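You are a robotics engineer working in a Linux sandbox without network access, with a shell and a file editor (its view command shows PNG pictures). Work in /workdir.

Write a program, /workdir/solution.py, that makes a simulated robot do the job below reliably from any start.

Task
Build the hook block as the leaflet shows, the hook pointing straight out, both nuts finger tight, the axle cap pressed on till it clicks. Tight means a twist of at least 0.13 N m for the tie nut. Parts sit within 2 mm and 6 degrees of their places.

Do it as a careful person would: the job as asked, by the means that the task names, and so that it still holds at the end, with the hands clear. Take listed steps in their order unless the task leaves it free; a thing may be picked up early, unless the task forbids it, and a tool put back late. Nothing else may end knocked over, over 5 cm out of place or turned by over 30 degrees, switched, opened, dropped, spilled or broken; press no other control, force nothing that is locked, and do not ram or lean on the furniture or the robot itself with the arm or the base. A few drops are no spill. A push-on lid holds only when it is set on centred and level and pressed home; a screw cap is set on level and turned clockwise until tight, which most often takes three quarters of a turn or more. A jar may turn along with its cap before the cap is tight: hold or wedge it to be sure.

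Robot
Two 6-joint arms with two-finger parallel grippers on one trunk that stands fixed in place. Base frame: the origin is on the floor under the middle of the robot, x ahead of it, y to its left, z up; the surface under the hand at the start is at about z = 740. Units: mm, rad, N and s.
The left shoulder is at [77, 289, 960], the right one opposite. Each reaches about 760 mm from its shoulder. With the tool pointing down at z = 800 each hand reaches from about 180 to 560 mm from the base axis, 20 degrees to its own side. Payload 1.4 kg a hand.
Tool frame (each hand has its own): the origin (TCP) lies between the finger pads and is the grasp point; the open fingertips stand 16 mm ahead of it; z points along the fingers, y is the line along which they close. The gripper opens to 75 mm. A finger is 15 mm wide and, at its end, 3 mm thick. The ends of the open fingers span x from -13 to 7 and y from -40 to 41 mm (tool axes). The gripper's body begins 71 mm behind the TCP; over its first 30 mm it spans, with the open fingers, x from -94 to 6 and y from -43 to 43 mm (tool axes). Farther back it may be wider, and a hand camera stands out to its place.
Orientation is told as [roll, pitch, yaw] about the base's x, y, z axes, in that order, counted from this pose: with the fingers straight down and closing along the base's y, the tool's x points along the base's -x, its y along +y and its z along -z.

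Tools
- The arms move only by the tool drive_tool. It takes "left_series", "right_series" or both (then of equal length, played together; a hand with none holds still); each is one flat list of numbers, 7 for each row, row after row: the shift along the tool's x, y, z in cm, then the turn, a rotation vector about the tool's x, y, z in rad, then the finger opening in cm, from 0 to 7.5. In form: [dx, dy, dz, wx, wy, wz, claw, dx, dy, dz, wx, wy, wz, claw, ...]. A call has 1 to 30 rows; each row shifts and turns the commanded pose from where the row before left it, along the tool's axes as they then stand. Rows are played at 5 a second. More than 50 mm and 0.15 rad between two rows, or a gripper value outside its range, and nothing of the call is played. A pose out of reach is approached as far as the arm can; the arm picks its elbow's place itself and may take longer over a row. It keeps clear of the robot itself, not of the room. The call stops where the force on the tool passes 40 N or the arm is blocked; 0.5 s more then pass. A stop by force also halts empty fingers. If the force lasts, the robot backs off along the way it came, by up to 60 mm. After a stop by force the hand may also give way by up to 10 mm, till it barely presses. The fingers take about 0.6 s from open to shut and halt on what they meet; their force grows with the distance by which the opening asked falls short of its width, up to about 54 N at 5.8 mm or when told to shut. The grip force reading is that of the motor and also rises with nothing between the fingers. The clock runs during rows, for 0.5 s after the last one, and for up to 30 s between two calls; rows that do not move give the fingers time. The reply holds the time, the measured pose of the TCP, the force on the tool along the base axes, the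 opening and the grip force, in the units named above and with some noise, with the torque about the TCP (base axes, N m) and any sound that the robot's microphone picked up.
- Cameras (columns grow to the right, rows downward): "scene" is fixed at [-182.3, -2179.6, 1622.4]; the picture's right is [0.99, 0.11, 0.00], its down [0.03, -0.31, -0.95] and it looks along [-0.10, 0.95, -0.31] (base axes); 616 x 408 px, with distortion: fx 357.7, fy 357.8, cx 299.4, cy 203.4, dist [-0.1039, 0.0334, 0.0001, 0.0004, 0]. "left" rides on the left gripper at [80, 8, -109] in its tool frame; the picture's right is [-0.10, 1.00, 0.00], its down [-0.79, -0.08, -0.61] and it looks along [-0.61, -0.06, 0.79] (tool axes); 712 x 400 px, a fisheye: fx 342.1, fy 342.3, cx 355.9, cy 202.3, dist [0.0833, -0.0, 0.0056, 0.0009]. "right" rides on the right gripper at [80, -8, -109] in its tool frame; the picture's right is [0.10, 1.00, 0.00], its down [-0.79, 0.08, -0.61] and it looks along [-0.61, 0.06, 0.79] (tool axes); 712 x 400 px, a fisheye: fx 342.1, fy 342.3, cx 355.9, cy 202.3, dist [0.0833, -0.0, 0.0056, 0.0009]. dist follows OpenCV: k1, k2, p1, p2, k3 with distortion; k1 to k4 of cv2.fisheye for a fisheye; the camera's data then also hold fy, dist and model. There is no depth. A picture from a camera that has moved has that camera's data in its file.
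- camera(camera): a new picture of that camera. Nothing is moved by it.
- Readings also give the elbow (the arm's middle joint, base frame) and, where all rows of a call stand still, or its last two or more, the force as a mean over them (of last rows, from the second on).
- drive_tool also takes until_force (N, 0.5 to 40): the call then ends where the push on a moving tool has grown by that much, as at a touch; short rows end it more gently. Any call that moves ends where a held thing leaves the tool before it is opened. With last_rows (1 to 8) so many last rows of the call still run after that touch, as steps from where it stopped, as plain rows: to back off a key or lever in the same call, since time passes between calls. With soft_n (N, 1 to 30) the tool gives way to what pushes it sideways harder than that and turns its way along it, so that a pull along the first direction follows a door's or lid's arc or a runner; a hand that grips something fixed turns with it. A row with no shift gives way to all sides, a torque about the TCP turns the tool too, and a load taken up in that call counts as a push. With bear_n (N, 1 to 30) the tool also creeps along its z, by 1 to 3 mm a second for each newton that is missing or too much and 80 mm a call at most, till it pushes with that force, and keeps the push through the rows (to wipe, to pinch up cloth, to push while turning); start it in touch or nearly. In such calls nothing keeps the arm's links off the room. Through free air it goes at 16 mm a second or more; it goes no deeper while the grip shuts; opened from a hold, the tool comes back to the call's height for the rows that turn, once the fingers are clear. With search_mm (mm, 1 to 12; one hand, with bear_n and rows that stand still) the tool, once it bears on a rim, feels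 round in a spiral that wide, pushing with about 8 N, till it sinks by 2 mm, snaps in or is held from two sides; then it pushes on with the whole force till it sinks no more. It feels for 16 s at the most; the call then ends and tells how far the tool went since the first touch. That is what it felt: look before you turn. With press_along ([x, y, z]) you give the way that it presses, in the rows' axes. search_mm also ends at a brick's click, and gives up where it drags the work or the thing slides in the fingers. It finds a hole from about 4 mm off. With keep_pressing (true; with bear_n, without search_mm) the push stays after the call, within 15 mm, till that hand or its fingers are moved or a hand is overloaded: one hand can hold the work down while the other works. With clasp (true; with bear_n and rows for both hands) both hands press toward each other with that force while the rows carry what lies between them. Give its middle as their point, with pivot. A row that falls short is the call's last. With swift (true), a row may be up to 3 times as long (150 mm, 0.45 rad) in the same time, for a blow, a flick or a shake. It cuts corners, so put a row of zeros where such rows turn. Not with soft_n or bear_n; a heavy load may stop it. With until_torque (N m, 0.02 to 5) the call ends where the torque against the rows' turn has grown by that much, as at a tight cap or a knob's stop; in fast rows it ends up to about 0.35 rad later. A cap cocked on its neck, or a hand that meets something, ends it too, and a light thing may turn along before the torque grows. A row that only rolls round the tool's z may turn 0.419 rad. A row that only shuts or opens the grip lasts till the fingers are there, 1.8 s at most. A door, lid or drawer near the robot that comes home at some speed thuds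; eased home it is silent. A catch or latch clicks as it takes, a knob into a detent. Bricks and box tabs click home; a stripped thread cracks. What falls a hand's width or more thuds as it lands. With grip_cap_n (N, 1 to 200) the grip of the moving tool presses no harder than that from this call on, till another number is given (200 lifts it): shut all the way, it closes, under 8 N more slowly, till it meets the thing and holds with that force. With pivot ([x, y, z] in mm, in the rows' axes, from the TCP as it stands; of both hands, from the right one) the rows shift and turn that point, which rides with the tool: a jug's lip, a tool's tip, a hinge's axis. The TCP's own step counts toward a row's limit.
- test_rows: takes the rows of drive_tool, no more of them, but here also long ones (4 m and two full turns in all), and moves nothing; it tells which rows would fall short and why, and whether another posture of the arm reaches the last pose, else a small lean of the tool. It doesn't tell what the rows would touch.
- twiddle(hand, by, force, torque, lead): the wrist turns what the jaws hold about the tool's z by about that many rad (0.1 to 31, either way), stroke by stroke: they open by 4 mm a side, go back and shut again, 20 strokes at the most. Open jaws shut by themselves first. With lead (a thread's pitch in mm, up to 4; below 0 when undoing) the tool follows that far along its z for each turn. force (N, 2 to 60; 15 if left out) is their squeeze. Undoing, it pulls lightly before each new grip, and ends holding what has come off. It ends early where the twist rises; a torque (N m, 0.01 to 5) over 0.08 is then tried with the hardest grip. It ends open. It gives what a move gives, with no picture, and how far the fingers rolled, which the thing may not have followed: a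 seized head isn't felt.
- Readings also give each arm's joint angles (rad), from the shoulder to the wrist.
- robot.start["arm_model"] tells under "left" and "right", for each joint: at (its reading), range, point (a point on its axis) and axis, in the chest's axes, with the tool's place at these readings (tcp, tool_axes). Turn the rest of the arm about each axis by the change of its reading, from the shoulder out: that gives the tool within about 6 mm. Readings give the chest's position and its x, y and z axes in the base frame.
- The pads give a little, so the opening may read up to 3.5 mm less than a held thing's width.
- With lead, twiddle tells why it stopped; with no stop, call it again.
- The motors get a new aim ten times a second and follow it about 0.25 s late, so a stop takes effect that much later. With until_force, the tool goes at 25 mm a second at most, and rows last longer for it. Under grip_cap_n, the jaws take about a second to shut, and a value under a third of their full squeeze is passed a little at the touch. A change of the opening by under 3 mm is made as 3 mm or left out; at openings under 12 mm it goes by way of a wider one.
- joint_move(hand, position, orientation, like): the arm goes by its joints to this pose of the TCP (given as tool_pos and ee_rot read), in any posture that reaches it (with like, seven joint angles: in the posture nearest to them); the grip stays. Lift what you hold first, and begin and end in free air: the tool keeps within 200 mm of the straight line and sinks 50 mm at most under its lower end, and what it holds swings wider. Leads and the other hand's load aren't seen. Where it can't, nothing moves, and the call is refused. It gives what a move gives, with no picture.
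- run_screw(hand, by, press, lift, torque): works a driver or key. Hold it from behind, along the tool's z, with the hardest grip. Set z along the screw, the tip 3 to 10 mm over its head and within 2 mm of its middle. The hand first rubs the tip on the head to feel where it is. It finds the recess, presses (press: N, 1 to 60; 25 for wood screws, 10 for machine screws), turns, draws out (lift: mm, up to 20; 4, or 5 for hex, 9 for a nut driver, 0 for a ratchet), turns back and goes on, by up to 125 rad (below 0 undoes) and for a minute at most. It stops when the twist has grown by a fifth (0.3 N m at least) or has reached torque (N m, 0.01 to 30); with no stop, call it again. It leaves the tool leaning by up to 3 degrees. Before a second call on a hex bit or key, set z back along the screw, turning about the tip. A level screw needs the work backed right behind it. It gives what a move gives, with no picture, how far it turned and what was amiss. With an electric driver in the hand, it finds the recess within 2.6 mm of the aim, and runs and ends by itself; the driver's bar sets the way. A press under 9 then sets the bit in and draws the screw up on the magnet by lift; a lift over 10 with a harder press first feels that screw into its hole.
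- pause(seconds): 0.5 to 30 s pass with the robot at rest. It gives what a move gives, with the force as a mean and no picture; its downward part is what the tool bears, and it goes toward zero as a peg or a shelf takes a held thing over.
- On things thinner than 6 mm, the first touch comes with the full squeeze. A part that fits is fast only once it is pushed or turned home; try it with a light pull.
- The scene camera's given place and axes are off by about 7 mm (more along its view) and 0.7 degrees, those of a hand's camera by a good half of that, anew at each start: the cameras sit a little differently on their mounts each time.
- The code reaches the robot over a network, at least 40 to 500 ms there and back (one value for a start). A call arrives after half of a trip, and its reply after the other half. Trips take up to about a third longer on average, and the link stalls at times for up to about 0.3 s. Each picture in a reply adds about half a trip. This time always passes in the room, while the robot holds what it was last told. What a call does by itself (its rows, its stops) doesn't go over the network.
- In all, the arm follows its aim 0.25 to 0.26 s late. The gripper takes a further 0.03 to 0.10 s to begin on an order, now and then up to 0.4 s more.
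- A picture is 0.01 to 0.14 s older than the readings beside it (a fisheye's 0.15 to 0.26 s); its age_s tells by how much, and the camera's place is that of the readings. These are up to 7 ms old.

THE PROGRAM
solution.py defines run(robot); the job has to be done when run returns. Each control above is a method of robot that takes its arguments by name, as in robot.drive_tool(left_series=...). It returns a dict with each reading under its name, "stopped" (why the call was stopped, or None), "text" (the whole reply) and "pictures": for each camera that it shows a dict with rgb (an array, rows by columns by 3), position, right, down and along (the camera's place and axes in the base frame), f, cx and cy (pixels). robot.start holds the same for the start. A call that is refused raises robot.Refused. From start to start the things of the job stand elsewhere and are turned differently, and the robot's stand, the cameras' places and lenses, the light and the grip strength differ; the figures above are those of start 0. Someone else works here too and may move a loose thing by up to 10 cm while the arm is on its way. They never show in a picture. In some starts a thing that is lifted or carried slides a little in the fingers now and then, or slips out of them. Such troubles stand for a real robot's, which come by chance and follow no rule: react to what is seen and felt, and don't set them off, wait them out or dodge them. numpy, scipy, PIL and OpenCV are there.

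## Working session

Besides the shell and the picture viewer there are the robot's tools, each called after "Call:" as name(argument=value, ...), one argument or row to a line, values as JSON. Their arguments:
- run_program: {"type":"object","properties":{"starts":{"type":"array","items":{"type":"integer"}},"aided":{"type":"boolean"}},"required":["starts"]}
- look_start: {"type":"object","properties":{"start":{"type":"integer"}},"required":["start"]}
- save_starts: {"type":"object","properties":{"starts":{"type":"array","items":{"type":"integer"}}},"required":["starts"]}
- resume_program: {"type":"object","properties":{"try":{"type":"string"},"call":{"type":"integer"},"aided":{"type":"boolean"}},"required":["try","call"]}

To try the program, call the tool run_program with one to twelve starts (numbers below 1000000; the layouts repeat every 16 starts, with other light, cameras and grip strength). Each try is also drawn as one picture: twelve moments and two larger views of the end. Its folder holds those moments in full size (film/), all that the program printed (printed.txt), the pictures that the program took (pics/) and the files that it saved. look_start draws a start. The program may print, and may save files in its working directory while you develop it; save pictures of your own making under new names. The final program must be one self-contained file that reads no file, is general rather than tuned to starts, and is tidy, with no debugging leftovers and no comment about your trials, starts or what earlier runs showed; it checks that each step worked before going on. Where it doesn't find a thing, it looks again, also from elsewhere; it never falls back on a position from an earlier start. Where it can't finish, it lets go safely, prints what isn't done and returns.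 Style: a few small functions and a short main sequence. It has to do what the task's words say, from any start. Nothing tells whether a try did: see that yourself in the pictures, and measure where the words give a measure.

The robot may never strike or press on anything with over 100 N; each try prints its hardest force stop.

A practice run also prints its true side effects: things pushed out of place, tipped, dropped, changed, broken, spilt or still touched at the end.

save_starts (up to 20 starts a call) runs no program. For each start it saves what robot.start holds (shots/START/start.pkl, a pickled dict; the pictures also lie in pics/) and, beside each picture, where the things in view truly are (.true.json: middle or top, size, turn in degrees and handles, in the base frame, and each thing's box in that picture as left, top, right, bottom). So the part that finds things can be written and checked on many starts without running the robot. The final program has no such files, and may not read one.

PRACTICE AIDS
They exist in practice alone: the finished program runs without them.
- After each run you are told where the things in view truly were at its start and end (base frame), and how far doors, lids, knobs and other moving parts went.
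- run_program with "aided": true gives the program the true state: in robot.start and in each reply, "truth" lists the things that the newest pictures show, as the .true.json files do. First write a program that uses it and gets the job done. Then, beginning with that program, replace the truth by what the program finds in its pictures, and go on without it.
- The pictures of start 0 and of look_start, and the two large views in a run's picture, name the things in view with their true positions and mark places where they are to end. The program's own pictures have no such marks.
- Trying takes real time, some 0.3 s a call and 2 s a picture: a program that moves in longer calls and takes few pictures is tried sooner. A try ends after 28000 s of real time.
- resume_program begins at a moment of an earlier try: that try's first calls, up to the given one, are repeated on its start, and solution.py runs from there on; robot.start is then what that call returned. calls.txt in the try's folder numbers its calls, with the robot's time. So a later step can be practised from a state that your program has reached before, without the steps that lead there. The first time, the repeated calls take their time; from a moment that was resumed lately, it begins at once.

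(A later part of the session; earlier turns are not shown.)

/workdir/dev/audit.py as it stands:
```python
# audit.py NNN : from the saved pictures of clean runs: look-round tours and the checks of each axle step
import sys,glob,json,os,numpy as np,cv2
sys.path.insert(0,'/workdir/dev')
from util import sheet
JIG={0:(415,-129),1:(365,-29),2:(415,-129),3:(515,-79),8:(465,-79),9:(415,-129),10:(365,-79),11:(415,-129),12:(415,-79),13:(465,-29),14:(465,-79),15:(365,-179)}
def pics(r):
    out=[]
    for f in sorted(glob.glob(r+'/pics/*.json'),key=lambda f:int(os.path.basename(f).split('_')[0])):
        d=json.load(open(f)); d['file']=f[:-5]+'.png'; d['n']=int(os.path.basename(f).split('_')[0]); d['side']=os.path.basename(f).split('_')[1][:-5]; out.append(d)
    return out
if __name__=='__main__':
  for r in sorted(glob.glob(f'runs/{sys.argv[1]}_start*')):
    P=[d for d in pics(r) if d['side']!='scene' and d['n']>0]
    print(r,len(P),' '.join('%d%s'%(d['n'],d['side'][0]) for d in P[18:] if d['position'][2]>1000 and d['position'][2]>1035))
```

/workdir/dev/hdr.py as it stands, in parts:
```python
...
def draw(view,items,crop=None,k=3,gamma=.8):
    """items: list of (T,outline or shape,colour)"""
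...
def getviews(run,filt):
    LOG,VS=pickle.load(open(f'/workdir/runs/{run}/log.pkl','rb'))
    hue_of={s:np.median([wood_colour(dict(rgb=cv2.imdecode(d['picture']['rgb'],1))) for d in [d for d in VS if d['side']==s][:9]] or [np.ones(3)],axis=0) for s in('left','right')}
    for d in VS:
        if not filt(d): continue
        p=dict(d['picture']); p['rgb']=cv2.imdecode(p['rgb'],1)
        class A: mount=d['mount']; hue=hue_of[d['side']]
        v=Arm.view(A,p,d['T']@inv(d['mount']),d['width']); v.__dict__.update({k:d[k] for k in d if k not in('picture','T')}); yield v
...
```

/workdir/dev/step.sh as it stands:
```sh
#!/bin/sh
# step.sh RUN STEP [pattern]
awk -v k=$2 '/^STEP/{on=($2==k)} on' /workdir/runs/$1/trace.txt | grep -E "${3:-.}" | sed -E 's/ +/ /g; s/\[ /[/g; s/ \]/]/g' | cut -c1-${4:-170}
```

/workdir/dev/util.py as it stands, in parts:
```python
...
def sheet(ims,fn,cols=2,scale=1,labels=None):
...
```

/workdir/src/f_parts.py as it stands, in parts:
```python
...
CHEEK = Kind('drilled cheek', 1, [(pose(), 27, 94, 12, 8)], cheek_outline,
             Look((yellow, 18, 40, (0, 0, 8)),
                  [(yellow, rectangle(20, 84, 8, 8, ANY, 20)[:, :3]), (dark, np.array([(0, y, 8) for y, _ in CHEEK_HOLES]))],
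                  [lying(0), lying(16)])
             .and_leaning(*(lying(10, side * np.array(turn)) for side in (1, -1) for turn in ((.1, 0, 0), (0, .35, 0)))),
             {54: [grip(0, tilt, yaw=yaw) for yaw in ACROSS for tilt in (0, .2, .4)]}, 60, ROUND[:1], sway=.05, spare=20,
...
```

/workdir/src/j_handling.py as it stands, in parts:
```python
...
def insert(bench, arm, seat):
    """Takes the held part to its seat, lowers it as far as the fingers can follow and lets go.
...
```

View /workdir/tmp/a.png

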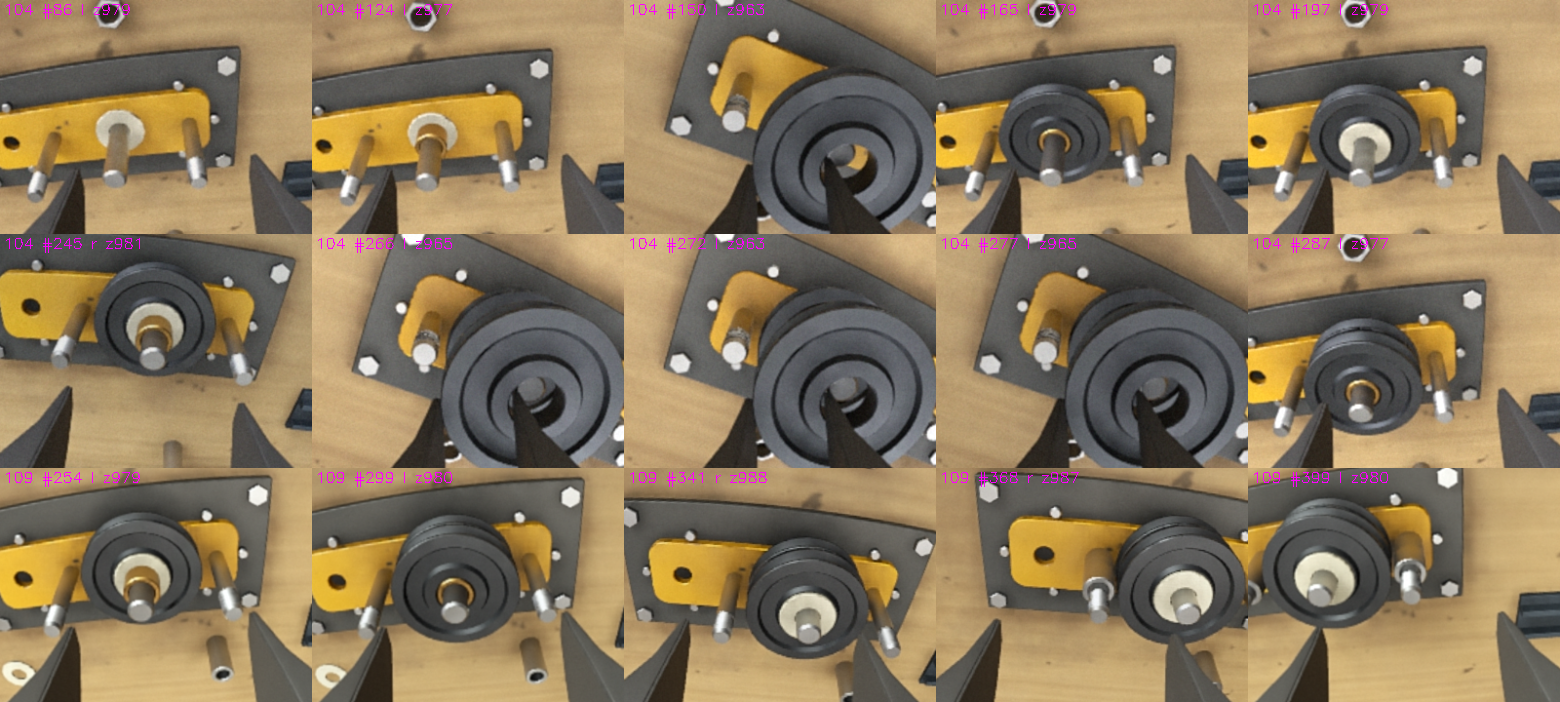

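Call:
run_program(
  starts=[116,117,118,119,120,125,127,129,131,132,133,135],
  aided=false,
)

```text
start 116: the program ran to its end; ended at 1686 s after 733 calls; force stops 0; side effects: none; picture: runs/046_start116/film.png
truly, at the start (base frame, mm): sheave washer middle [336.0, 276.0, 741.0], turned -133.0 degrees; sheave bush middle [400.0, 235.0, 748.0], turned -17.0 degrees; rope sheave middle [446.0, 127.0, 748.0], turned -102.0 degrees; sheave washer middle [401.0, 294.0, 741.0], turned -146.0 degrees; sheave bush middle [571.0, -135.0, 748.0], turned -153.0 degrees; rope sheave middle [646.0, 216.0, 748.0], turned 18.0 degrees; sheave washer middle [306.0, 99.0, 741.0], turned 22.0 degrees; spacer tube middle [653.0, 4.0, 761.0], turned -16.0 degrees; spacer tube middle [366.0, -356.0, 761.0], turned 133.0 degrees; crosshead with hook middle [360.0, -215.0, 761.0], turned 79.0 degrees; drilled cheek middle [551.0, -408.0, 760.0], turned -93.0 degrees; tie nut middle [356.0, -61.0, 746.0], turned -29.0 degrees; tie nut middle [310.0, -227.0, 746.0], turned 80.0 degrees; axle cap middle [623.0, -207.0, 746.0], turned 126.0 degrees; studded cheek middle [465.0, -79.0, 786.0], turned -90.0 degrees; hook rest middle [450.0, -340.0, 748.0], turned -90.0 degrees
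truly, at the end (base frame, mm): sheave washer middle [464.0, -55.0, 795.0], turned 107.0 degrees; rope sheave middle [465.0, -55.0, 767.0], turned -129.0 degrees; rope sheave middle [465.0, -54.0, 786.0], turned -17.0 degrees; spacer tube middle [465.0, -1.0, 777.0], turned 14.0 degrees; spacer tube middle [464.0, -108.0, 777.0], turned 74.0 degrees; crosshead with hook middle [463.0, -187.0, 777.0], turned -90.0 degrees; drilled cheek middle [465.0, -78.0, 802.0], turned -90.0 degrees; tie nut middle [465.0, 0.0, 812.0], turned -47.0 degrees; tie nut middle [465.0, -108.0, 812.0], turned 135.0 degrees; axle cap middle [465.0, -54.0, 813.0], turned 169.0 degrees; hook rest middle [450.0, -340.0, 748.0], turned -90.0 degrees; cheek rest middle [551.0, -408.0, 748.0], turned -93.0 degrees
The hook block is built.

start 117: the program ran to its end; ended at 1449 s after 697 calls; force stops 0; side effects: none; picture: runs/046_start117/film.png
truly, at the start (base frame, mm): sheave washer middle [502.0, -5.0, 741.0], turned -93.0 degrees; sheave bush middle [261.0, 136.0, 748.0], turned -123.0 degrees; rope sheave middle [391.0, 163.0, 748.0], turned 165.0 degrees; sheave washer middle [259.0, 139.0, 757.0], turned 98.0 degrees; sheave bush middle [295.0, 17.0, 748.0], turned 39.0 degrees; rope sheave middle [337.0, 365.0, 748.0], turned -4.0 degrees; sheave washer middle [565.0, 407.0, 741.0], turned 142.0 degrees; spacer tube middle [340.0, 79.0, 761.0], turned -168.0 degrees; spacer tube middle [284.0, -85.0, 761.0], turned 56.0 degrees; crosshead with hook middle [547.0, -137.0, 760.0], turned 12.0 degrees; drilled cheek middle [520.0, -336.0, 760.0], turned -105.0 degrees; tie nut middle [463.0, -210.0, 746.0], turned -15.0 degrees; axle cap middle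 [239.0, -140.0, 746.0], turned 82.0 degrees; long washer rest middle [499.0, 294.0, 748.0], turned -97.0 degrees; hook rest middle [400.0, -290.0, 748.0], turned -90.0 degrees; studded cheek middle [415.0, -29.0, 786.0], turned -90.0 degrees
truly, at the end (base frame, mm): rope sheave middle [415.0, -6.0, 786.0], turned 135.0 degrees; rope sheave middle [414.0, -5.0, 767.0], turned 165.0 degrees; spacer tube middle [415.0, -59.0, 777.0], turned -63.0 degrees; crosshead with hook middle [414.0, -138.0, 777.0], turned -90.0 degrees; drilled cheek middle [414.0, -29.0, 802.0], turned -90.0 degrees; tie nut middle [415.0, 49.0, 812.0], turned -104.0 degrees; tie nut middle [415.0, -59.0, 812.0], turned -46.0 degrees; axle cap middle [415.0, -5.0, 813.0], turned -171.0 degrees; hook rest middle [400.0, -290.0, 748.0], turned -90.0 degrees; long washer rest middle [499.0, 294.0, 748.0], turned -97.0 degrees; cheek rest middle [519.0, -336.0, 748.0], turned -105.0 degrees
The hook block is built.

start 118: the program ran to its end; ended at 1609 s after 683 calls; force stops 0; side effects: none; picture: runs/046_start118/film.png
truly, at the start (base frame, mm): sheave washer middle [354.0, 355.0, 741.0], turned -52.0 degrees; rope sheave middle [219.0, 190.0, 748.0], turned 85.0 degrees; sheave washer middle [445.0, 22.0, 741.0], turned -22.0 degrees; sheave bush middle [554.0, 96.0, 748.0], turned 113.0 degrees; rope sheave middle [332.0, 253.0, 748.0], turned -88.0 degrees; sheave washer middle [293.0, 100.0, 741.0], turned -78.0 degrees; spacer tube middle [308.0, 176.0, 761.0], turned -110.0 degrees; spacer tube middle [321.0, -257.0, 761.0], turned -145.0 degrees; crosshead with hook middle [488.0, -104.0, 759.0], turned 130.0 degrees; drilled cheek middle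 [465.0, -381.0, 760.0], turned -105.0 degrees; tie nut middle [467.0, -209.0, 746.0], turned 55.0 degrees; tie nut middle [269.0, -114.0, 746.0], turned 6.0 degrees; axle cap middle [221.0, -263.0, 746.0], turned 93.0 degrees; studded cheek middle [365.0, -79.0, 786.0], turned -90.0 degrees; long washer rest middle [450.0, 190.0, 748.0], turned -90.0 degrees; hook rest middle [350.0, -340.0, 748.0], turned -90.0 degrees
truly, at the end (base frame, mm): rope sheave middle [365.0, -55.0, 786.0], turned -175.0 degrees; rope sheave middle [365.0, -55.0, 767.0], turned -12.0 degrees; spacer tube middle [365.0, -108.0, 777.0], turned -11.0 degrees; crosshead with hook middle [364.0, -188.0, 777.0], turned -90.0 degrees; drilled cheek middle [365.0, -79.0, 802.0], turned -90.0 degrees; tie nut middle [365.0, -109.0, 812.0], turned -105.0 degrees; tie nut middle [365.0, -1.0, 812.0], turned -166.0 degrees; axle cap middle [365.0, -55.0, 813.0], turned -13.0 degrees; hook rest middle [350.0, -340.0, 748.0], turned -90.0 degrees; cheek rest middle [465.0, -381.0, 748.0], turned -105.0 degrees; long washer rest middle [450.0, 190.0, 748.0], turned -90.0 degrees
The hook block is built.

start 119: the program ran to its end; ended at 1667 s after 710 calls; force stops 0; side effects: none; picture: runs/046_start119/film.png
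truly, at the start (base frame, mm): sheave washer middle [610.0, 240.0, 741.0], turned 12.0 degrees; sheave bush middle [574.0, 162.0, 748.0], turned -151.0 degrees; rope sheave middle [384.0, 186.0, 748.0], turned 56.0 degrees; sheave washer middle [326.0, 56.0, 741.0], turned 15.0 degrees; sheave bush middle [294.0, -84.0, 748.0], turned 121.0 degrees; rope sheave middle [468.0, 416.0, 748.0], turned -97.0 degrees; sheave washer middle [547.0, 310.0, 745.0], turned 35.0 degrees; spacer tube middle [273.0, 48.0, 761.0], turned -95.0 degrees; spacer tube middle [252.0, -319.0, 761.0], turned -81.0 degrees; crosshead with hook middle [332.0, -301.0, 759.0], turned 101.0 degrees; drilled cheek middle [527.0, -358.0, 760.0], turned -103.0 degrees; tie nut middle [483.0, -78.0, 746.0], turned -19.0 degrees; tie nut middle [540.0, -76.0, 746.0], turned 73.0 degrees; axle cap middle [245.0, -167.0, 746.0], turned 74.0 degrees; studded cheek middle [415.0, -29.0, 786.0], turned -90.0 degrees; hook rest middle [400.0, -290.0, 748.0], turned -90.0 degrees
truly, at the end (base frame, mm): rope sheave middle [415.0, -5.0, 767.0], turned 9.0 degrees; rope sheave middle [415.0, -5.0, 786.0], turned -156.0 degrees; spacer tube middle [415.0, -59.0, 777.0], turned 72.0 degrees; spacer tube middle [415.0, 49.0, 777.0], turned 167.0 degrees; crosshead with hook middle [413.0, -138.0, 777.0], turned -90.0 degrees; drilled cheek middle [415.0, -29.0, 802.0], turned -90.0 degrees; tie nut middle [415.0, 49.0, 812.0], turned 13.0 degrees; tie nut middle [415.0, -59.0, 812.0], turned 75.0 degrees; axle cap middle [415.0, -5.0, 813.0], turned 88.0 degrees; hook rest middle [400.0, -290.0, 748.0], turned -90.0 degrees; cheek rest middle [527.0, -358.0, 748.0], turned -103.0 degrees; long washer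 rest middle [498.0, 244.0, 748.0], turned -97.0 degrees
The hook block is built.

start 120: the program ran to its end; ended at 1410 s after 688 calls; force stops 0; side effects: none; picture: runs/046_start120/film.png
truly, at the start (base frame, mm): sheave washer middle [290.0, 183.0, 741.0], turned 15.0 degrees; sheave bush middle [734.0, 141.0, 748.0], turned 32.0 degrees; rope sheave middle [447.0, 254.0, 748.0], turned 98.0 degrees; sheave washer middle [443.0, 176.0, 741.0], turned 179.0 degrees; sheave bush middle [293.0, -5.0, 748.0], turned -175.0 degrees; rope sheave middle [336.0, 298.0, 748.0], turned 0.0 degrees; sheave washer middle [606.0, 181.0, 741.0], turned -118.0 degrees; spacer tube middle [331.0, 131.0, 761.0], turned 30.0 degrees; spacer tube middle [622.0, -21.0, 761.0], turned -142.0 degrees; crosshead with hook middle [333.0, -199.0, 760.0], turned 103.0 degrees; drilled cheek middle [553.0, -411.0, 760.0], turned -109.0 degrees; tie nut middle [322.0, -48.0, 746.0], turned 89.0 degrees; tie nut middle [376.0, -48.0, 746.0], turned -15.0 degrees; axle cap middle [499.0, -245.0, 746.0], turned -84.0 degrees; studded cheek middle [465.0, -79.0, 786.0], turned -90.0 degrees; long washer rest middle [550.0, 190.0, 748.0], turned -90.0 degrees
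truly, at the end (base frame, mm): rope sheave middle [464.0, -54.0, 786.0], turned 55.0 degrees; rope sheave middle [465.0, -54.0, 767.0], turned 137.0 degrees; sheave washer middle [465.0, -54.0, 795.0], turned -151.0 degrees; spacer tube middle [465.0, -108.0, 777.0], turned 15.0 degrees; spacer tube middle [465.0, -1.0, 777.0], turned 159.0 degrees; crosshead with hook middle [464.0, -187.0, 777.0], turned -89.0 degrees; drilled cheek middle [465.0, -78.0, 802.0], turned -90.0 degrees; tie nut middle [465.0, -108.0, 812.0], turned -105.0 degrees; tie nut middle [465.0, 0.0, 812.0], turned 14.0 degrees; axle cap middle [465.0, -54.0, 813.0], turned -84.0 degrees; hook rest middle [450.0, -340.0, 748.0], turned -90.0 degrees; cheek rest middle [553.0, -411.0, 748.0], turned -109.0 degrees
The hook block is built.

start 125: the program ran to its end; ended at 2536 s after 1207 calls; force stops 0; side effects: none; picture: runs/046_start125/film.png
truly, at the start (base frame, mm): sheave washer middle [553.0, 406.0, 741.0], turned 179.0 degrees; sheave bush middle [498.0, 373.0, 748.0], turned -154.0 degrees; rope sheave middle [393.0, 155.0, 748.0], turned -91.0 degrees; sheave washer middle [368.0, 158.0, 757.0], turned -130.0 degrees; sheave bush middle [419.0, 390.0, 748.0], turned 128.0 degrees; rope sheave middle [322.0, 333.0, 748.0], turned 57.0 degrees; sheave washer middle [584.0, -154.0, 741.0], turned 121.0 degrees; spacer tube middle [565.0, 53.0, 761.0], turned 105.0 degrees; spacer tube middle [358.0, 14.0, 761.0], turned 157.0 degrees; crosshead with hook middle [412.0, -426.0, 759.0], turned 98.0 degrees; drilled cheek middle [590.0, -336.0, 760.0], turned -74.0 degrees; tie nut middle [335.0, -465.0, 746.0], turned -70.0 degrees; tie nut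 middle [294.0, -47.0, 746.0], turned -77.0 degrees; axle cap middle [310.0, -152.0, 746.0], turned 104.0 degrees; studded cheek middle [465.0, -29.0, 786.0], turned -90.0 degrees; hook rest middle [450.0, -290.0, 748.0], turned -90.0 degrees
truly, at the end (base frame, mm): rope sheave middle [466.0, -5.0, 767.0], turned -129.0 degrees; rope sheave middle [464.0, -5.0, 786.0], turned -133.0 degrees; sheave washer middle [465.0, -5.0, 795.0], turned -87.0 degrees; spacer tube middle [465.0, -59.0, 777.0], turned 90.0 degrees; spacer tube middle [465.0, 49.0, 777.0], turned 157.0 degrees; crosshead with hook middle [464.0, -138.0, 777.0], turned -90.0 degrees; drilled cheek middle [553.0, -50.0, 744.0], turned -87.0 degrees; tie nut middle [335.0, -465.0, 746.0], turned -70.0 degrees; tie nut middle [294.0, -47.0, 746.0], turned -77.0 degrees; axle cap middle [310.0, -152.0, 746.0], turned 104.0 degrees; hook rest middle [450.0, -290.0, 748.0], turned -90.0 degrees; cheek rest middle [590.0, -336.0, 748.0], turned -74.0 degrees
Stopped: the drilled cheek could not be put in its place. Not done: drilled cheek, nut, nut, axle cap, hook straight out

start 127: the program ran to its end; ended at 1578 s after 696 calls; force stops 0; side effects: none; picture: runs/046_start127/film.png
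truly, at the start (base frame, mm): sheave washer middle [354.0, 241.0, 741.0], turned 121.0 degrees; sheave bush middle [489.0, -262.0, 748.0], turned 100.0 degrees; rope sheave middle [302.0, 7.0, 748.0], turned -68.0 degrees; sheave washer middle [503.0, -190.0, 741.0], turned 16.0 degrees; sheave bush middle [190.0, 78.0, 748.0], turned -47.0 degrees; rope sheave middle [593.0, 112.0, 748.0], turned -158.0 degrees; sheave washer middle [409.0, 165.0, 745.0], turned 8.0 degrees; spacer tube middle [460.0, -346.0, 761.0], turned -95.0 degrees; spacer tube middle [230.0, -141.0, 761.0], turned 13.0 degrees; crosshead with hook middle [287.0, -581.0, 759.0], turned -150.0 degrees; drilled cheek middle [430.0, -519.0, 760.0], turned -89.0 degrees; tie nut middle [214.0, -227.0, 746.0], turned 64.0 degrees; tie nut middle [410.0, -388.0, 746.0], turned -162.0 degrees; axle cap middle [218.0, -354.0, 746.0], turned 73.0 degrees; long washer rest middle [437.0, 54.0, 748.0], turned -95.0 degrees; studded cheek middle [365.0, -179.0, 786.0], turned -90.0 degrees
truly, at the end (base frame, mm): sheave washer middle [365.0, -155.0, 795.0], turned 62.0 degrees; rope sheave middle [365.0, -155.0, 767.0], turned 42.0 degrees; rope sheave middle [366.0, -155.0, 786.0], turned 179.0 degrees; spacer tube middle [365.0, -209.0, 777.0], turned 101.0 degrees; spacer tube middle [365.0, -101.0, 777.0], turned 83.0 degrees; crosshead with hook middle [364.0, -287.0, 777.0], turned -89.0 degrees; drilled cheek middle [365.0, -179.0, 802.0], turned -90.0 degrees; tie nut middle [365.0, -101.0, 812.0], turned -45.0 degrees; tie nut middle [365.0, -209.0, 812.0], turned 135.0 degrees; axle cap middle [365.0, -155.0, 813.0], turned -32.0 degrees; hook rest middle [350.0, -440.0, 748.0],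 turned -90.0 degrees; cheek rest middle [430.0, -519.0, 748.0], turned -89.0 degrees; studded cheek middle [365.0, -179.0, 786.0], turned -90.0 degrees
The hook block is built.

start 129: the program ran to its end; ended at 1539 s after 689 calls; force stops 0; side effects: none; picture: runs/046_start129/film.png
truly, at the start (base frame, mm): sheave washer middle [255.0, 136.0, 741.0], turned -10.0 degrees; sheave bush middle [194.0, 50.0, 748.0], turned -8.0 degrees; rope sheave middle [553.0, 241.0, 748.0], turned 135.0 degrees; sheave washer middle [518.0, 375.0, 741.0], turned 115.0 degrees; sheave bush middle [499.0, 91.0, 748.0], turned -110.0 degrees; rope sheave middle [318.0, 276.0, 748.0], turned -62.0 degrees; sheave washer middle [420.0, 139.0, 753.0], turned 96.0 degrees; spacer tube middle [363.0, -197.0, 761.0], turned -89.0 degrees; spacer tube middle [471.0, 13.0, 761.0], turned 60.0 degrees; crosshead with hook middle [273.0, -302.0, 777.0], turned -66.0 degrees; drilled cheek middle [459.0, -293.0, 760.0], turned -109.0 degrees; tie nut middle [190.0, -401.0, 746.0], turned 155.0 degrees; tie nut middle [254.0, 82.0, 746.0], turned 3.0 degrees; axle cap middle [445.0, -129.0, 746.0], turned -114.0 degrees; studded cheek middle [365.0, -29.0, 786.0], turned -90.0 degrees; long washer rest middle [428.0, 239.0, 748.0], turned -84.0 degrees
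truly, at the end (base frame, mm): rope sheave middle [365.0, -5.0, 786.0], turned 105.0 degrees; rope sheave middle [364.0, -5.0, 767.0], turned 103.0 degrees; spacer tube middle [365.0, -59.0, 777.0], turned -84.0 degrees; crosshead with hook middle [364.0, -138.0, 777.0], turned -90.0 degrees; drilled cheek middle [365.0, -29.0, 802.0], turned -90.0 degrees; tie nut middle [365.0, 49.0, 812.0], turned 74.0 degrees; tie nut middle [365.0, -59.0, 812.0], turned 13.0 degrees; axle cap middle [365.0, -5.0, 813.0], turned -3.0 degrees; hook rest middle [261.0, -273.0, 748.0], turned -66.0 degrees; long washer rest middle [428.0, 239.0, 748.0], turned -84.0 degrees; cheek rest middle [459.0, -293.0, 748.0], turned -109.0 degrees
The hook block is built.

start 131: the program ran to its end; ended at 1648 s after 845 calls; force stops 0; side effects: none; picture: runs/046_start131/film.png
truly, at the start (base frame, mm): sheave washer middle [375.0, 250.0, 741.0], turned 113.0 degrees; sheave bush middle [413.0, -143.0, 748.0], turned 0.0 degrees; rope sheave middle [444.0, 117.0, 748.0], turned 72.0 degrees; sheave washer middle [432.0, 229.0, 741.0], turned 125.0 degrees; sheave bush middle [402.0, -24.0, 748.0], turned -58.0 degrees; rope sheave middle [470.0, 366.0, 748.0], turned -122.0 degrees; sheave washer middle [499.0, 129.0, 750.0], turned -2.0 degrees; spacer tube middle [624.0, -149.0, 761.0], turned -52.0 degrees; spacer tube middle [690.0, -96.0, 761.0], turned -98.0 degrees; crosshead with hook middle [398.0, -485.0, 759.0], turned 82.0 degrees; drilled cheek middle [634.0, -401.0, 760.0], turned -105.0 degrees; tie nut middle [597.0, -228.0, 746.0], turned -108.0 degrees; tie nut middle [418.0, -207.0, 746.0], turned 70.0 degrees; axle cap middle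 [415.0, -354.0, 746.0], turned -51.0 degrees; studded cheek middle [515.0, -79.0, 786.0], turned -90.0 degrees; hook rest middle [500.0, -340.0, 748.0], turned -90.0 degrees
truly, at the end (base frame, mm): sheave washer middle [515.0, -55.0, 795.0], turned 120.0 degrees; rope sheave middle [515.0, -54.0, 767.0], turned 56.0 degrees; sheave bush middle [515.0, -55.0, 786.0], turned -85.0 degrees; rope sheave middle [516.0, -55.0, 786.0], turned -115.0 degrees; spacer tube middle [515.0, -108.0, 777.0], turned 7.0 degrees; spacer tube middle [515.0, -1.0, 777.0], turned -38.0 degrees; crosshead with hook middle [513.0, -188.0, 777.0], turned -90.0 degrees; drilled cheek middle [515.0, -78.0, 802.0], turned -90.0 degrees; tie nut middle [515.0, -1.0, 812.0], turned -108.0 degrees; tie nut middle [515.0, -109.0, 812.0], turned 75.0 degrees; axle cap middle [515.0, -55.0, 813.0], turned -51.0 degrees; hook rest middle [500.0, -340.0, 748.0], turned -90.0 degrees
The hook block is built.

start 132: the program ran to its end; ended at 1815 s after 812 calls; force stops 0; side effects: none; picture: runs/046_start132/film.png
truly, at the start (base frame, mm): sheave washer middle [336.0, 276.0, 741.0], turned -133.0 degrees; sheave bush middle [400.0, 235.0, 748.0], turned -17.0 degrees; rope sheave middle [446.0, 127.0, 748.0], turned -102.0 degrees; sheave washer middle [401.0, 294.0, 741.0], turned -146.0 degrees; sheave bush middle [571.0, -135.0, 748.0], turned -153.0 degrees; rope sheave middle [646.0, 216.0, 748.0], turned 18.0 degrees; sheave washer middle [306.0, 99.0, 741.0], turned 22.0 degrees; spacer tube middle [653.0, 3.0, 761.0], turned -16.0 degrees; spacer tube middle [366.0, -356.0, 761.0], turned 133.0 degrees; crosshead with hook middle [360.0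, -215.0, 761.0], turned 79.0 degrees; drilled cheek middle [551.0, -408.0, 760.0], turned -93.0 degrees; tie nut middle [356.0, -61.0, 746.0], turned -29.0 degrees; tie nut middle [310.0, -227.0, 746.0], turned 80.0 degrees; axle cap middle [623.0, -207.0, 746.0], turned 126.0 degrees; studded cheek middle [465.0, -79.0, 786.0], turned -90.0 degrees; hook rest middle [450.0, -340.0, 748.0], turned -90.0 degrees
truly, at the end (base frame, mm): sheave washer middle [465.0, -54.0, 795.0], turned 108.0 degrees; rope sheave middle [465.0, -54.0, 767.0], turned -129.0 degrees; rope sheave middle [465.0, -55.0, 786.0], turned -5.0 degrees; spacer tube middle [464.0, 0.0, 777.0], turned 11.0 degrees; spacer tube middle [465.0, -109.0, 777.0], turned 89.0 degrees; crosshead with hook middle [463.0, -187.0, 777.0], turned -91.0 degrees; drilled cheek middle [465.0, -78.0, 802.0], turned -90.0 degrees; tie nut middle [464.0, -1.0, 812.0], turned -45.0 degrees; tie nut middle [465.0, -109.0, 812.0], turned 135.0 degrees; axle cap middle [465.0, -55.0, 813.0], turned 169.0 degrees; hook rest middle [450.0, -340.0, 748.0], turned -90.0 degrees; cheek rest middle [551.0, -408.0, 748.0], turned -93.0 degrees
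The hook block is built.

start 133: the program ran to its end; ended at 1428 s after 682 calls; force stops 0; side effects: none; picture: runs/046_start133/film.png
truly, at the start (base frame, mm): sheave washer middle [502.0, -5.0, 741.0], turned -93.0 degrees; sheave bush middle [261.0, 136.0, 748.0], turned -123.0 degrees; rope sheave middle [391.0, 163.0, 748.0], turned 165.0 degrees; sheave washer middle [259.0, 138.0, 757.0], turned 98.0 degrees; sheave bush middle [295.0, 17.0, 748.0], turned 39.0 degrees; rope sheave middle [337.0, 365.0, 748.0], turned -4.0 degrees; sheave washer middle [566.0, 407.0, 741.0], turned 142.0 degrees; spacer tube middle [340.0, 79.0, 761.0], turned -168.0 degrees; spacer tube middle [284.0, -85.0, 761.0], turned 56.0 degrees; crosshead with hook middle [547.0, -137.0, 760.0], turned 12.0 degrees; drilled cheek middle [519.0, -336.0, 760.0], turned -105.0 degrees; tie nut middle [585.0, -38.0, 746.0], turned -99.0 degrees; tie nut middle [463.0, -210.0, 746.0], turned -15.0 degrees; axle cap middle [239.0, -140.0, 746.0], turned 82.0 degrees; studded cheek middle [415.0, -29.0, 786.0], turned -90.0 degrees; hook rest middle [400.0, -290.0, 748.0], turned -90.0 degrees
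truly, at the end (base frame, mm): rope sheave middle [415.0, -5.0, 786.0], turned 163.0 degrees; rope sheave middle [415.0, -5.0, 767.0], turned 146.0 degrees; spacer tube middle [415.0, -59.0, 777.0], turned 117.0 degrees; crosshead with hook middle [414.0, -138.0, 777.0], turned -90.0 degrees; drilled cheek middle [415.0, -29.0, 802.0], turned -90.0 degrees; tie nut middle [415.0, 49.0, 812.0], turned -105.0 degrees; tie nut middle [415.0, -59.0, 812.0], turned 137.0 degrees; axle cap middle [415.0, -5.0, 813.0], turned -172.0 degrees; hook rest middle [400.0, -290.0, 748.0], turned -90.0 degrees; long washer rest middle [499.0, 294.0, 748.0], turned -97.0 degrees; cheek rest middle [519.0, -336.0, 748.0], turned -105.0 degrees
The hook block is built.

start 135: the program ran to its end; ended at 1539 s after 819 calls; force stops 0; side effects: none; picture: runs/046_start135/film.png
truly, at the start (base frame, mm): sheave washer middle [610.0, 240.0, 741.0], turned 12.0 degrees; sheave bush middle [574.0, 162.0, 748.0], turned -151.0 degrees; rope sheave middle [384.0, 186.0, 748.0], turned 56.0 degrees; sheave washer middle [326.0, 56.0, 741.0], turned 15.0 degrees; sheave bush middle [294.0, -84.0, 748.0], turned 121.0 degrees; rope sheave middle [468.0, 416.0, 748.0], turned -97.0 degrees; sheave washer middle [547.0, 310.0, 745.0], turned 35.0 degrees; spacer tube middle [273.0, 48.0, 761.0], turned -95.0 degrees; spacer tube middle [252.0, -319.0, 761.0], turned -81.0 degrees; crosshead with hook middle [332.0, -301.0, 759.0], turned 101.0 degrees; drilled cheek middle [527.0, -358.0, 760.0], turned -103.0 degrees; tie nut middle [483.0, -78.0, 746.0], turned -19.0 degrees; tie nut middle [540.0, -76.0, 746.0], turned 73.0 degrees; axle cap middle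 [245.0, -167.0, 746.0], turned 74.0 degrees; studded cheek middle [415.0, -29.0, 786.0], turned -90.0 degrees; hook rest middle [400.0, -290.0, 748.0], turned -90.0 degrees
truly, at the end (base frame, mm): rope sheave middle [415.0, -5.0, 767.0], turned 12.0 degrees; rope sheave middle [415.0, -5.0, 786.0], turned -153.0 degrees; spacer tube middle [415.0, -59.0, 777.0], turned -110.0 degrees; crosshead with hook middle [413.0, -138.0, 777.0], turned -90.0 degrees; drilled cheek middle [415.0, -29.0, 802.0], turned -90.0 degrees; tie nut middle [415.0, 49.0, 812.0], turned 15.0 degrees; tie nut middle [415.0, -59.0, 812.0], turned 71.0 degrees; axle cap middle [415.0, -5.0, 813.0], turned -49.0 degrees; hook rest middle [400.0, -290.0, 748.0], turned -90.0 degrees; cheek rest middle [527.0, -358.0, 748.0], turned -103.0 degrees; long washer rest middle [498.0, 244.0, 748.0], turned -97.0 degrees
The hook block is built.
```

```bash
cd /workdir
sh dev/step.sh 043_start77 10 . 190 | grep -v -E '^ (shift|jaws)' | head -90; cat > tmp/d8.py <<'E'
import sys; sys.path.insert(0,'/workdir/dev')
from audit import *
P=pics('runs/046_start125')
print(' '.join('%d%s'%(d['n'],d['side'][0]) for d in P if d['n']>380))
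E
python3 tmp/d8.py
```

```text
STEP 10 drilled cheek ['217600', '217600']
 plan right 16.3 at [125. -309. 16.] tilts 0.15 0.00 goal [-120. -300. 0.] RELAY
 locate #473 [115.2 -310.8 21.1] true-est [9.8 3.7 -5.1] tilt 0/1
 locate #475 [117.3 -310.9 20.3] true-est [7.7 3.9 -4.3] tilt 0/1
 took #480 0.48 off [-1.2 -0.7 -0. -2.3 0.4 -2.4] w 53.9 true-est [0.5 2.2 18.] tilt 2/8
 press3 #485 tip [-118.8 -297.7 1.4] load [-118.8 -299.1 1.4] F [2.2, -0.4, -3.2] w 53.9 
 plan right 6.1 at [-120. -300. 0.] tilts 0.40 0.40 goal [0. 0. 68.] seats
 locate #489 [-118.9 -299.8 -0.] true-est [-3.1 -1.2 0.] tilt 0/0
 locate #491 [-119.1 -300.9 0.] true-est [-2.9 -0.2 -0.] tilt 0/0
 press3 #496 tip [-119.4 -304.7 1.5] load [-119.4 -306. 2.1] F [-0.9, -0.5, 4.5] w 73.5 
 took #498 0.57 off [-0.4 0.2 0.1 -0. -0. -0.1] w 53.5 true-est [-4.6 0.9 25.8] tilt 0/1
 watch #502 jig 0.06 [0. 0. 0.] at [-1.4 -7.3 100.] lean [-0.8 1.3] moved [1 0 0 0 0 0] true-est [4.5 0.2 -3.] tilt 2/2
 watch #507 jig 0.00 [0. 0. 0.] at [0.3 0.3 86.] lean [0.3 -0.5] moved [1 0 0 0 0 0] true-est [3.7 1.8 -3.] tilt 1/1
 stir0.7 #508 tip [0.4 5.3 86.3] load [0.4 1.7 84.6] F [-4.1, -2.2, 2.8] w 53.5 
 watch #510 jig 0.00 [0. 0. 0.] at [0.2 1.7 84.1] lean [-0.1 -0.4] moved [1 0 0 0 0 0] true-est [4.9 0.3 -1.1] tilt 1/0
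 stir1.3 #511 tip [-0.3 6.2 85.6] load [-0.3 2.5 84.] F [-6.4, -5.0, 5.1] w 53.5 
 watch #513 jig 0.00 [0. 0. 0.] at [-0.5 2.4 83.6] lean [0.7 -0.4] moved [1 0 0 0 0 0] true-est [5.4 -0.3 -0.6] tilt 1/1
 watch #516 jig 0.10 [0. 0. 0.] at [0.9 2.4 105.2] lean [0.3 -0.] moved [1 0 0 -1 0 1] SLID true-est [5.1 -1.4 -3.2] tilt 1/0
 watch #521 jig 0.00 [0. 0. 0.] at [-0.6 0.7 86.9] lean [-0.5 -0.6] moved [1 0 0 -1 0 1] true-est [4.7 -0.7 -1.9] tilt 0/1
 watch #526 jig 0.00 [0. 0. 0.] at [0.2 1.5 86.8] lean [0.3 -0.6] moved [1 -1 0 -1 0 1] true-est [4.8 -0.5 -2.8] tilt 1/1
 watch #531 jig 0.51 [1.5 -0.3 1.8] at [1.9 1.9 88.9] lean [-0.1 -0.1] moved [0 -1 0 -1 0 1] true-est [3.1 -0.9 -4.9] tilt 1/0
 watch #536 jig 0.74 [-0.6 0.5 -0.8] at [-1.3 -0.3 85.3] lean [-0.1 -0.5] moved [1 -2 0 -1 0 1] true-est [2.3 0.3 -3.3] tilt 1/0
 watch #541 jig 0.00 [0. 0. 0.] at [-0.6 -0.1 86.5] lean [0.4 -0.6] moved [1 -2 0 -1 0 1] true-est [3.5 0.2 -3.5] tilt 1/1
 stir0.7 #542 tip [-1. 3.7 87.2] load [-1.1 1. 85.2] F [-4.4, -3.6, 4.3] w 53.5 
 watch #544 jig 0.00 [0. 0. 0.] at [-1.3 0.9 84.3] lean [0.2 -0.3] moved [1 -2 0 -1 0 1] true-est [5.3 -0.8 -1.3] tilt 1/0
 stir1.3 #545 tip [-1.3 4.1 86.1] load [-1.3 1.4 84.1] F [3.1, -1.1, 9.6] w 53.5 
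 watch #547 jig 0.00 [0. 0. 0.] at [-1.2 1.1 83.5] lean [0.1 -0.4] moved [1 -2 0 -1 0 1] true-est [5.2 -1.1 -0.5] tilt 1/0
 watch #550 jig 0.10 [0. 0. 0.] at [1.2 0.5 106.] lean [0.7 -0.3] moved [0 -2 0 -1 0 2] SLID true-est [5.7 -1.5 -3.] tilt 1/1
 watch #555 jig 0.75 [0.7 -0.1 0.8] at [1.2 -1.4 88.7] lean [-0.6 -0.8] moved [0 -3 0 -1 0 2] true-est [2.8 -1.5 -3.7] tilt 0/1
 watch #560 jig 0.77 [0.3 -0.2 0.4] at [0.6 -0.2 86.9] lean [-0.5 -0.8] moved [0 -4 0 -1 0 2] true-est [3.4 -1.7 -3.9] tilt 0/1
 watch #565 jig 0.77 [0.3 -0.1 0.4] at [0.1 -0.6 87.4] lean [-0. -1.] moved [0 -5 0 -1 0 2] true-est [2.9 -1.4 -4.4] tilt 0/1
 stir0.7 #566 tip [0.1 1.3 88.1] load [-0. -0.8 85.6] F [-1.6, -0.9, 5.7] w 53.5 
 watch #568 jig 0.77 [0.6 -0.1 0.7] at [0.7 -0.8 85.8] lean [-0.6 -0.8] moved [0 -4 0 -1 0 2] true-est [2.3 -1.1 -2.8] tilt 0/1
 stir1.3 #569 tip [0.8 1.3 88.1] load [0.7 -0.8 85.6] F [1.0, -0.2, 12.6] w 53.5 
 watch #571 jig 0.77 [0.2 -0.1 0.3] at [0.9 -0.5 85.6] lean [-0.6 -0.8] moved [0 -4 0 -1 0 2] true-est [2.2 -1.4 -2.6] tilt 0/1
 watch #574 jig 0.48 [-0.2 0.1 -0.2] at [-1.6 0.1 102.6] lean [0.9 -0.7] moved [0 -5 1 -3 1 5] SLID true-est [4.5 -4. -3.6] tilt 2/1
 watch #578 jig 0.79 [0.1 -0. 0.1] at [-0.4 2. 86.3] lean [0.2 -1.5] moved [-1 -7 1 -4 1 5] true-est [3.4 -3.9 -2.3] tilt 0/1
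 watch #583 jig 0.79 [-0.1 0.1 -0.1] at [-1.2 1. 86.] lean [0.4 -1.3] moved [-1 -8 1 -4 1 5] true-est [4.1 -4. -3.] tilt 0/1
 watch #588 jig 0.78 [0.3 -0.1 0.3] at [0.4 2.6 86.] lean [-0. -1.3] moved [-1 -9 1 -4 1 5] true-est [3.6 -3.5 -3.] tilt 1/1
 watch #593 jig 0.78 [0.4 -0.1 0.6] at [-0.2 1.5 87.2] lean [0.2 -1.1] moved [-1 -10 1 -4 1 5] true-est [4.2 -4.4 -4.2] tilt 0/1
 stir0.7 #594 tip [0.5 0. 90.] load [-0.3 1.2 85.5] F [6.3, 4.6, 6.4] w 53.5 
 watch #596 jig 0.77 [0.5 -0.1 0.7] at [0.5 1.3 85.3] lean [-0.2 -1.] moved [-1 -10 1 -4 1 5] true-est [3.5 -4.2 -2.3] tilt 1/1
 stir1.3 #597 tip [1.7 -1.1 89.6] load [1. 0.2 85.] F [-4.3, -2.4, 8.2] w 53.5 
 watch #599 jig 0.79 [0. 0. 0.] at [0.8 -0.2 84.4] lean [0.2 -1.1] moved [-2 -11 1 -4 1 5] true-est [3.2 -2.7 -1.4] tilt 1/1
TROUBLE the drilled cheek did not go on
 press3 #605 tip [-120.5 -304.4 6.5] load [-120.4 -300.7 4.9] F [-0.3, -0.1, -3.1] w 53.5 
 plan right 9.2 at [-120. -300. 0.] tilts 0.40 0.40 goal [0. 0. 58.] seats
 locate #609 [-120.2 -299.9 -0.3] true-est [-2.7 -1.2 0.3] tilt 0/0
 locate #611 [-120.5 -300.5 -0.1] true-est [-2.5 -0.6 0.1] tilt 0/0
 press3 #617 tip [-121. -304. 1.5] load [-121. -300.3 -0.] F [-1.3, 0.5, 4.8] w 73.5 
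 took #619 0.56 off [-0.4 -0.1 0.4 -0.5 0. 0.1] w 53.5 true-est [-3.2 -1.3 25.3] tilt 0/1
 watch #623 jig 0.00 [0. 0. 0.] at [-1.6 -4.4 101.9] lean [-0.8 0.9] moved [1 0 0 0 0 0] true-est [1.7 -0.7 -4.9] tilt 2/1
 watch #628 jig 0.80 [-0. -0. -0.] at [0.3 1.4 87.4] lean [0.3 -0.6] moved [1 0 0 0 0 0] true-est [2.7 0.7 -4.4] tilt 2/1
 watch #633 jig 0.80 [-0.2 0. -0.3] at [-2.5 -0.6 82.] lean [0.8 0.2] moved [1 -1 0 0 0 0] true-est [2.5 0.6 -5.] tilt 2/1
 watch #638 jig 0.63 [0.3 0. 0.3] at [2.1 -0.1 88.1] lean [-0.3 -0.7] moved [1 -2 0 0 0 0] true-est [3. 1.2 -5.1] tilt 1/1
 watch #643 jig 0.59 [0.3 -0.1 0.4] at [-0.4 -0.1 87.7] lean [0.2 -0.5] moved [1 -2 0 0 0 0] true-est [2.4 1.1 -4.7] tilt 2/1
 stir0.7 #644 tip [-0.7 3.4 87.] load [-0.7 0.4 85.6] F [2.4, 0.8, 11.0] w 53.5 
 watch #646 jig 0.00 [0. 0. 0.] at [-1.3 0.9 85.] lean [0.4 -0.2] moved [1 -1 0 0 0 0] true-est [3.3 0.1 -2.] tilt 2/0
 stir1.3 #647 tip [-1.3 4. 85.6] load [-1.3 1. 84.2] F [-4.0, -4.8, 15.5] w 53.5 
 watch #649 jig 0.00 [0. 0. 0.] at [-1.7 1.1 84.] lean [0.2 0.1] moved [1 -1 0 0 0 0] true-est [3.7 -0.1 -1.] tilt 2/0
 watch #652 jig 0.59 [-0.2 0.4 0.1] at [0.8 -0.3 104.1] lean [0.6 0.2] moved [0 -1 0 -1 0 1] SLID true-est [3.1 -0.7 -4.1] tilt 2/1
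 watch #657 jig 0.76 [0. -0.1 0.] at [-0.6 1.5 86.5] lean [-0.1 -0.3] moved [0 -1 0 -1 0 1] true-est [2.6 -1.4 -3.5] tilt 1/0
 watch #662 jig 0.73 [0.2 -0. 0.2] at [0.3 1.4 86.4] lean [-0.3 -0.9] moved [0 -2 0 -1 0 1] true-est [2.7 -1.3 -3.4] tilt 1/1
 stir0.7 #663 tip [0.1 3.7 87.3] load [0. 2. 85.2] F [2.1, -0.1, 4.9] w 53.5 
 watch #665 jig 0.75 [0.5 -0.1 0.6] at [0.7 1.2 85.2] lean [-0.3 -0.9] moved [0 -1 0 -1 0 1] true-est [2.4 -1.2 -2.2] tilt 0/1
 stir1.3 #666 tip [0.6 3.6 87.] load [0.5 1.8 85.] F [2.2, 0.5, 9.7] w 53.5 
 watch #668 jig 0.75 [0.3 -0.1 0.4] at [0.8 1.8 85.] lean [-0.2 -0.7] moved [0 -1 0 -1 0 1] true-est [2.2 -1.7 -2.] tilt 0/1
 watch #671 jig 0.45 [-0.8 0.3 -0.9] at [-1. -1.6 104.5] lean [0.6 -0.5] moved [-1 -2 0 -3 0 3] SLID true-est [3. -2.4 -1.5] tilt 1/1
 watch #676 jig 0.64 [0.4 -0.3 0.4] at [0.4 -0.8 88.] lean [-0.1 -0.6] moved [-1 -2 0 -3 1 3] true-est [2.6 -4.2 -2.] tilt 1/1
 stir0.7 #677 tip [3.6 -0.5 87.2] load [3.2 -0. 83.6] F [1.7, 0.6, 2.8] w 53.5 
 watch #679 jig 0.20 [0. 0. 0.] at [3.4 -0.1 82.9] lean [-0.8 -1.5] moved [-1 -3 0 -3 0 4] true-est [2.7 -2.8 0.1] tilt 1/2
 stir1.3 #680 tip [3.1 0.1 86.4] load [2.8 0.7 82.7] F [-4.8, -3.5, 6.1] w 53.5 
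 watch #682 jig 0.04 [0. 0. 0.] at [2.6 0.7 82.5] lean [-0.7 -1.4] moved [-1 -3 0 -3 0 3] true-est [3.4 -3.6 0.5] tilt 1/2
 watch #685 jig 0.14 [0. 0. 0.] at [1.4 1.2 105.6] lean [-0.1 0.] moved [-1 -2 0 -2 0 3] SLID true-est [3.6 -3.2 -2.6] tilt 1/0
 watch #690 jig 0.76 [0.1 0.1 0.1] at [0. 0.8 85.6] lean [0. -0.9] moved [-1 -3 0 -2 0 3] true-est [3. -1.7 -1.6] tilt 1/1
 watch #695 jig 0.78 [0.1 -0. 0.1] at [0. 1.5 85.6] lean [0.6 -1.4] moved [-1 -5 1 -2 1 3] true-est [2.9 -2.4 -2.6] tilt 0/2
 stir0.7 #696 tip [0.7 2.1 87.9] load [0.2 2.1 84.6] F [-3.1, -2.4, 0.1] w 53.5 
 watch #698 jig 0.74 [0.6 -0.1 0.7] at [1. 2.5 84.5] lean [-0.1 -1.4] moved [-1 -5 1 -2 0 3] true-est [3. -2.4 -1.5] tilt 1/1
 stir1.3 #699 tip [1.2 2.8 87.9] load [0.8 2.9 84.6] F [2.4, 1.6, 4.7] w 53.5 
 watch #701 jig 0.77 [0.2 -0. 0.3] at [1.3 2.5 84.3] lean [-0.4 -1.4] moved [-1 -4 0 -2 0 3] true-est [2.8 -2.4 -1.3] tilt 1/2
TROUBLE the drilled cheek did not go on
 press3 #707 tip [-119.3 -303.5 4.1] load [-119.3 -299.8 2.6] F [0.3, -0.4, -1.8] w 53.5 
 plan right 14.6 at [-120. -300. 0.] tilts 0.40 0.40 goal [0. 0. 58.] seats
 locate #711 [-119.3 -300.5 -0.1] true-est [-2.7 -0.5 0.1] tilt 0/0
TROUBLE the drilled cheek is no longer in its place
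 notice 6 [(-110.0, -243.0, -0.0, 0.58, 'true-est [-4.6 -0.4 0.4] tilt 0/0')]
 plan right 15.8 at [-110. -243. -0.] tilts 0.40 0.40 goal [-120. 100. 0.] RELAY
 locate #729 [-111.6 -244.5 0.] true-est [-3.4 1.5 -0.] tilt 0/0
 locate #732 [-111.9 -244.3 -0.1] true-est [-3.1 1.3 0.1] tilt 0/0
 press3 #737 tip [-113.6 -240. 1.9] load [-113.6 -243.7 0.3] F [-1.8, -0.4, 7.1] w 73.5 
381l 384l 389l 392l 395l 398l 404l 409l 412l 417l 419l 421l 428l 431l 436l 439l 444l 448r 450r 457r 461r 464r 467r 473r 478r 481r 484r 487r 492r 495r 499r 502r 507r 511r 516r 521r 524r 528r 531r 534r 539r 544r 547r 550r 562r 564r 568r 572r 575r 578r 584r 589r 592r 598r 600r 602r 606r 616r 618r 624r 628r 633r 638r 643r 647r 650r 653r 658r 663r 666r 669r 672r 677r 682r 688r 693r 702r 704r 711r 715r 720r 726r 731r 734r 737r 740r 745r 750r 753r 756r 759r 765r 770r 774r 777r 780r 783r 788r 793r 798r 808r 810r 816r 820r 825r 830r 835r 838r 841r 844r 850r 855r 860r 865r 868r 871r 874r 879r 884r 889r 892r 895r 901r 903r 905r 907r 909r 911r 913r 915r 917r 919r 921r 923r 925r 927r 929r 931r 933r 935r 937r 939r 942r 945l 947l 949l 951l 953l 955l 957l 959l 961l 963l 965l 967l 969l 971l 973l 975l 977l 979l 982r 984r 987r 989r 991r 993r 995r 997r 999r 1001r 1003r 1005r 1008l 1010l 1012l 1014l 1016l 1018l 1020l 1022l 1024l 1026l 1028l 1030l 1033r 1036r 1038r 1040r 1042r 1044r 1046r 1048r 1050r 1052r 1054r 1056r 1059l 1061l 1063l 1065l 1067l 1069l 1071l 1073l 1075l 1077l 1079l 1081l 1084r 1086r 1089r 1091r 1093r 1095r 1097r 1099r 1101r 1103r 1105r 1107r 1110l 1112l 1114l 1116l 1118l 1120l 1122l 1124l 1126l 1128l 1130l 1132l 1135r 1137r 1139r 1141r 1144r 1146r 1148r 1150r 1152r 1154r 1156r 1158r 1161l 1163l 1165l 1167l 1169l 1171l 1173l 1175l 1177l 1179l 1181l 1183l 1186r 1188r 1190r 1192r 1194r 1196r 1198r 1201r 1203r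 1205r 1207r 1209r 1212l 1214l 1216l 1218l 1220l 1222l 1224l 1226l 1228l 1230l 1232l 1234l 1237r 1239r 1241r 1243r 1245r 1247r 1249r 1251r 1253r 1255r 1257r 1259r 1263l 1265l 1267l 1269l 1271l 1273l
```

```bash
cd /workdir; cat > tmp/d9.py <<'E'
import sys; sys.path.insert(0,'/workdir/dev')
from audit import *
P={d['n']:d for d in pics('runs/046_start125')}
N=[507,521,531,547,578,592,628,647,693,734,756,798,838,892,895,901]
sheet([cv2.resize(cv2.imread(P[n]['file'])[:330,116:596,::-1],(396,272)) for n in N],'tmp/a.png',4,labels=[str(n) for n in N])
E
python3 tmp/d9.py; cat > tmp/d10.py <<'E'
exec(open('/workdir/dev/hdr.py').read())
ims=[];lab=[]
for v in getviews('043_start77',lambda d:d['n'] in(502,507,531,536,560,628,657,690)):
    ims.append(draw(v,[(np.eye(4),jig_outline,(0,255,255)),(v.item[1],CHEEK.outline,(255,0,255))],crop=(136,0,576,330),k=1.2)); lab.append(str(v.n))
sheet(ims,'tmp/b.png',3,labels=lab)
E
python3 tmp/d10.py
```

```text
(no output)
```

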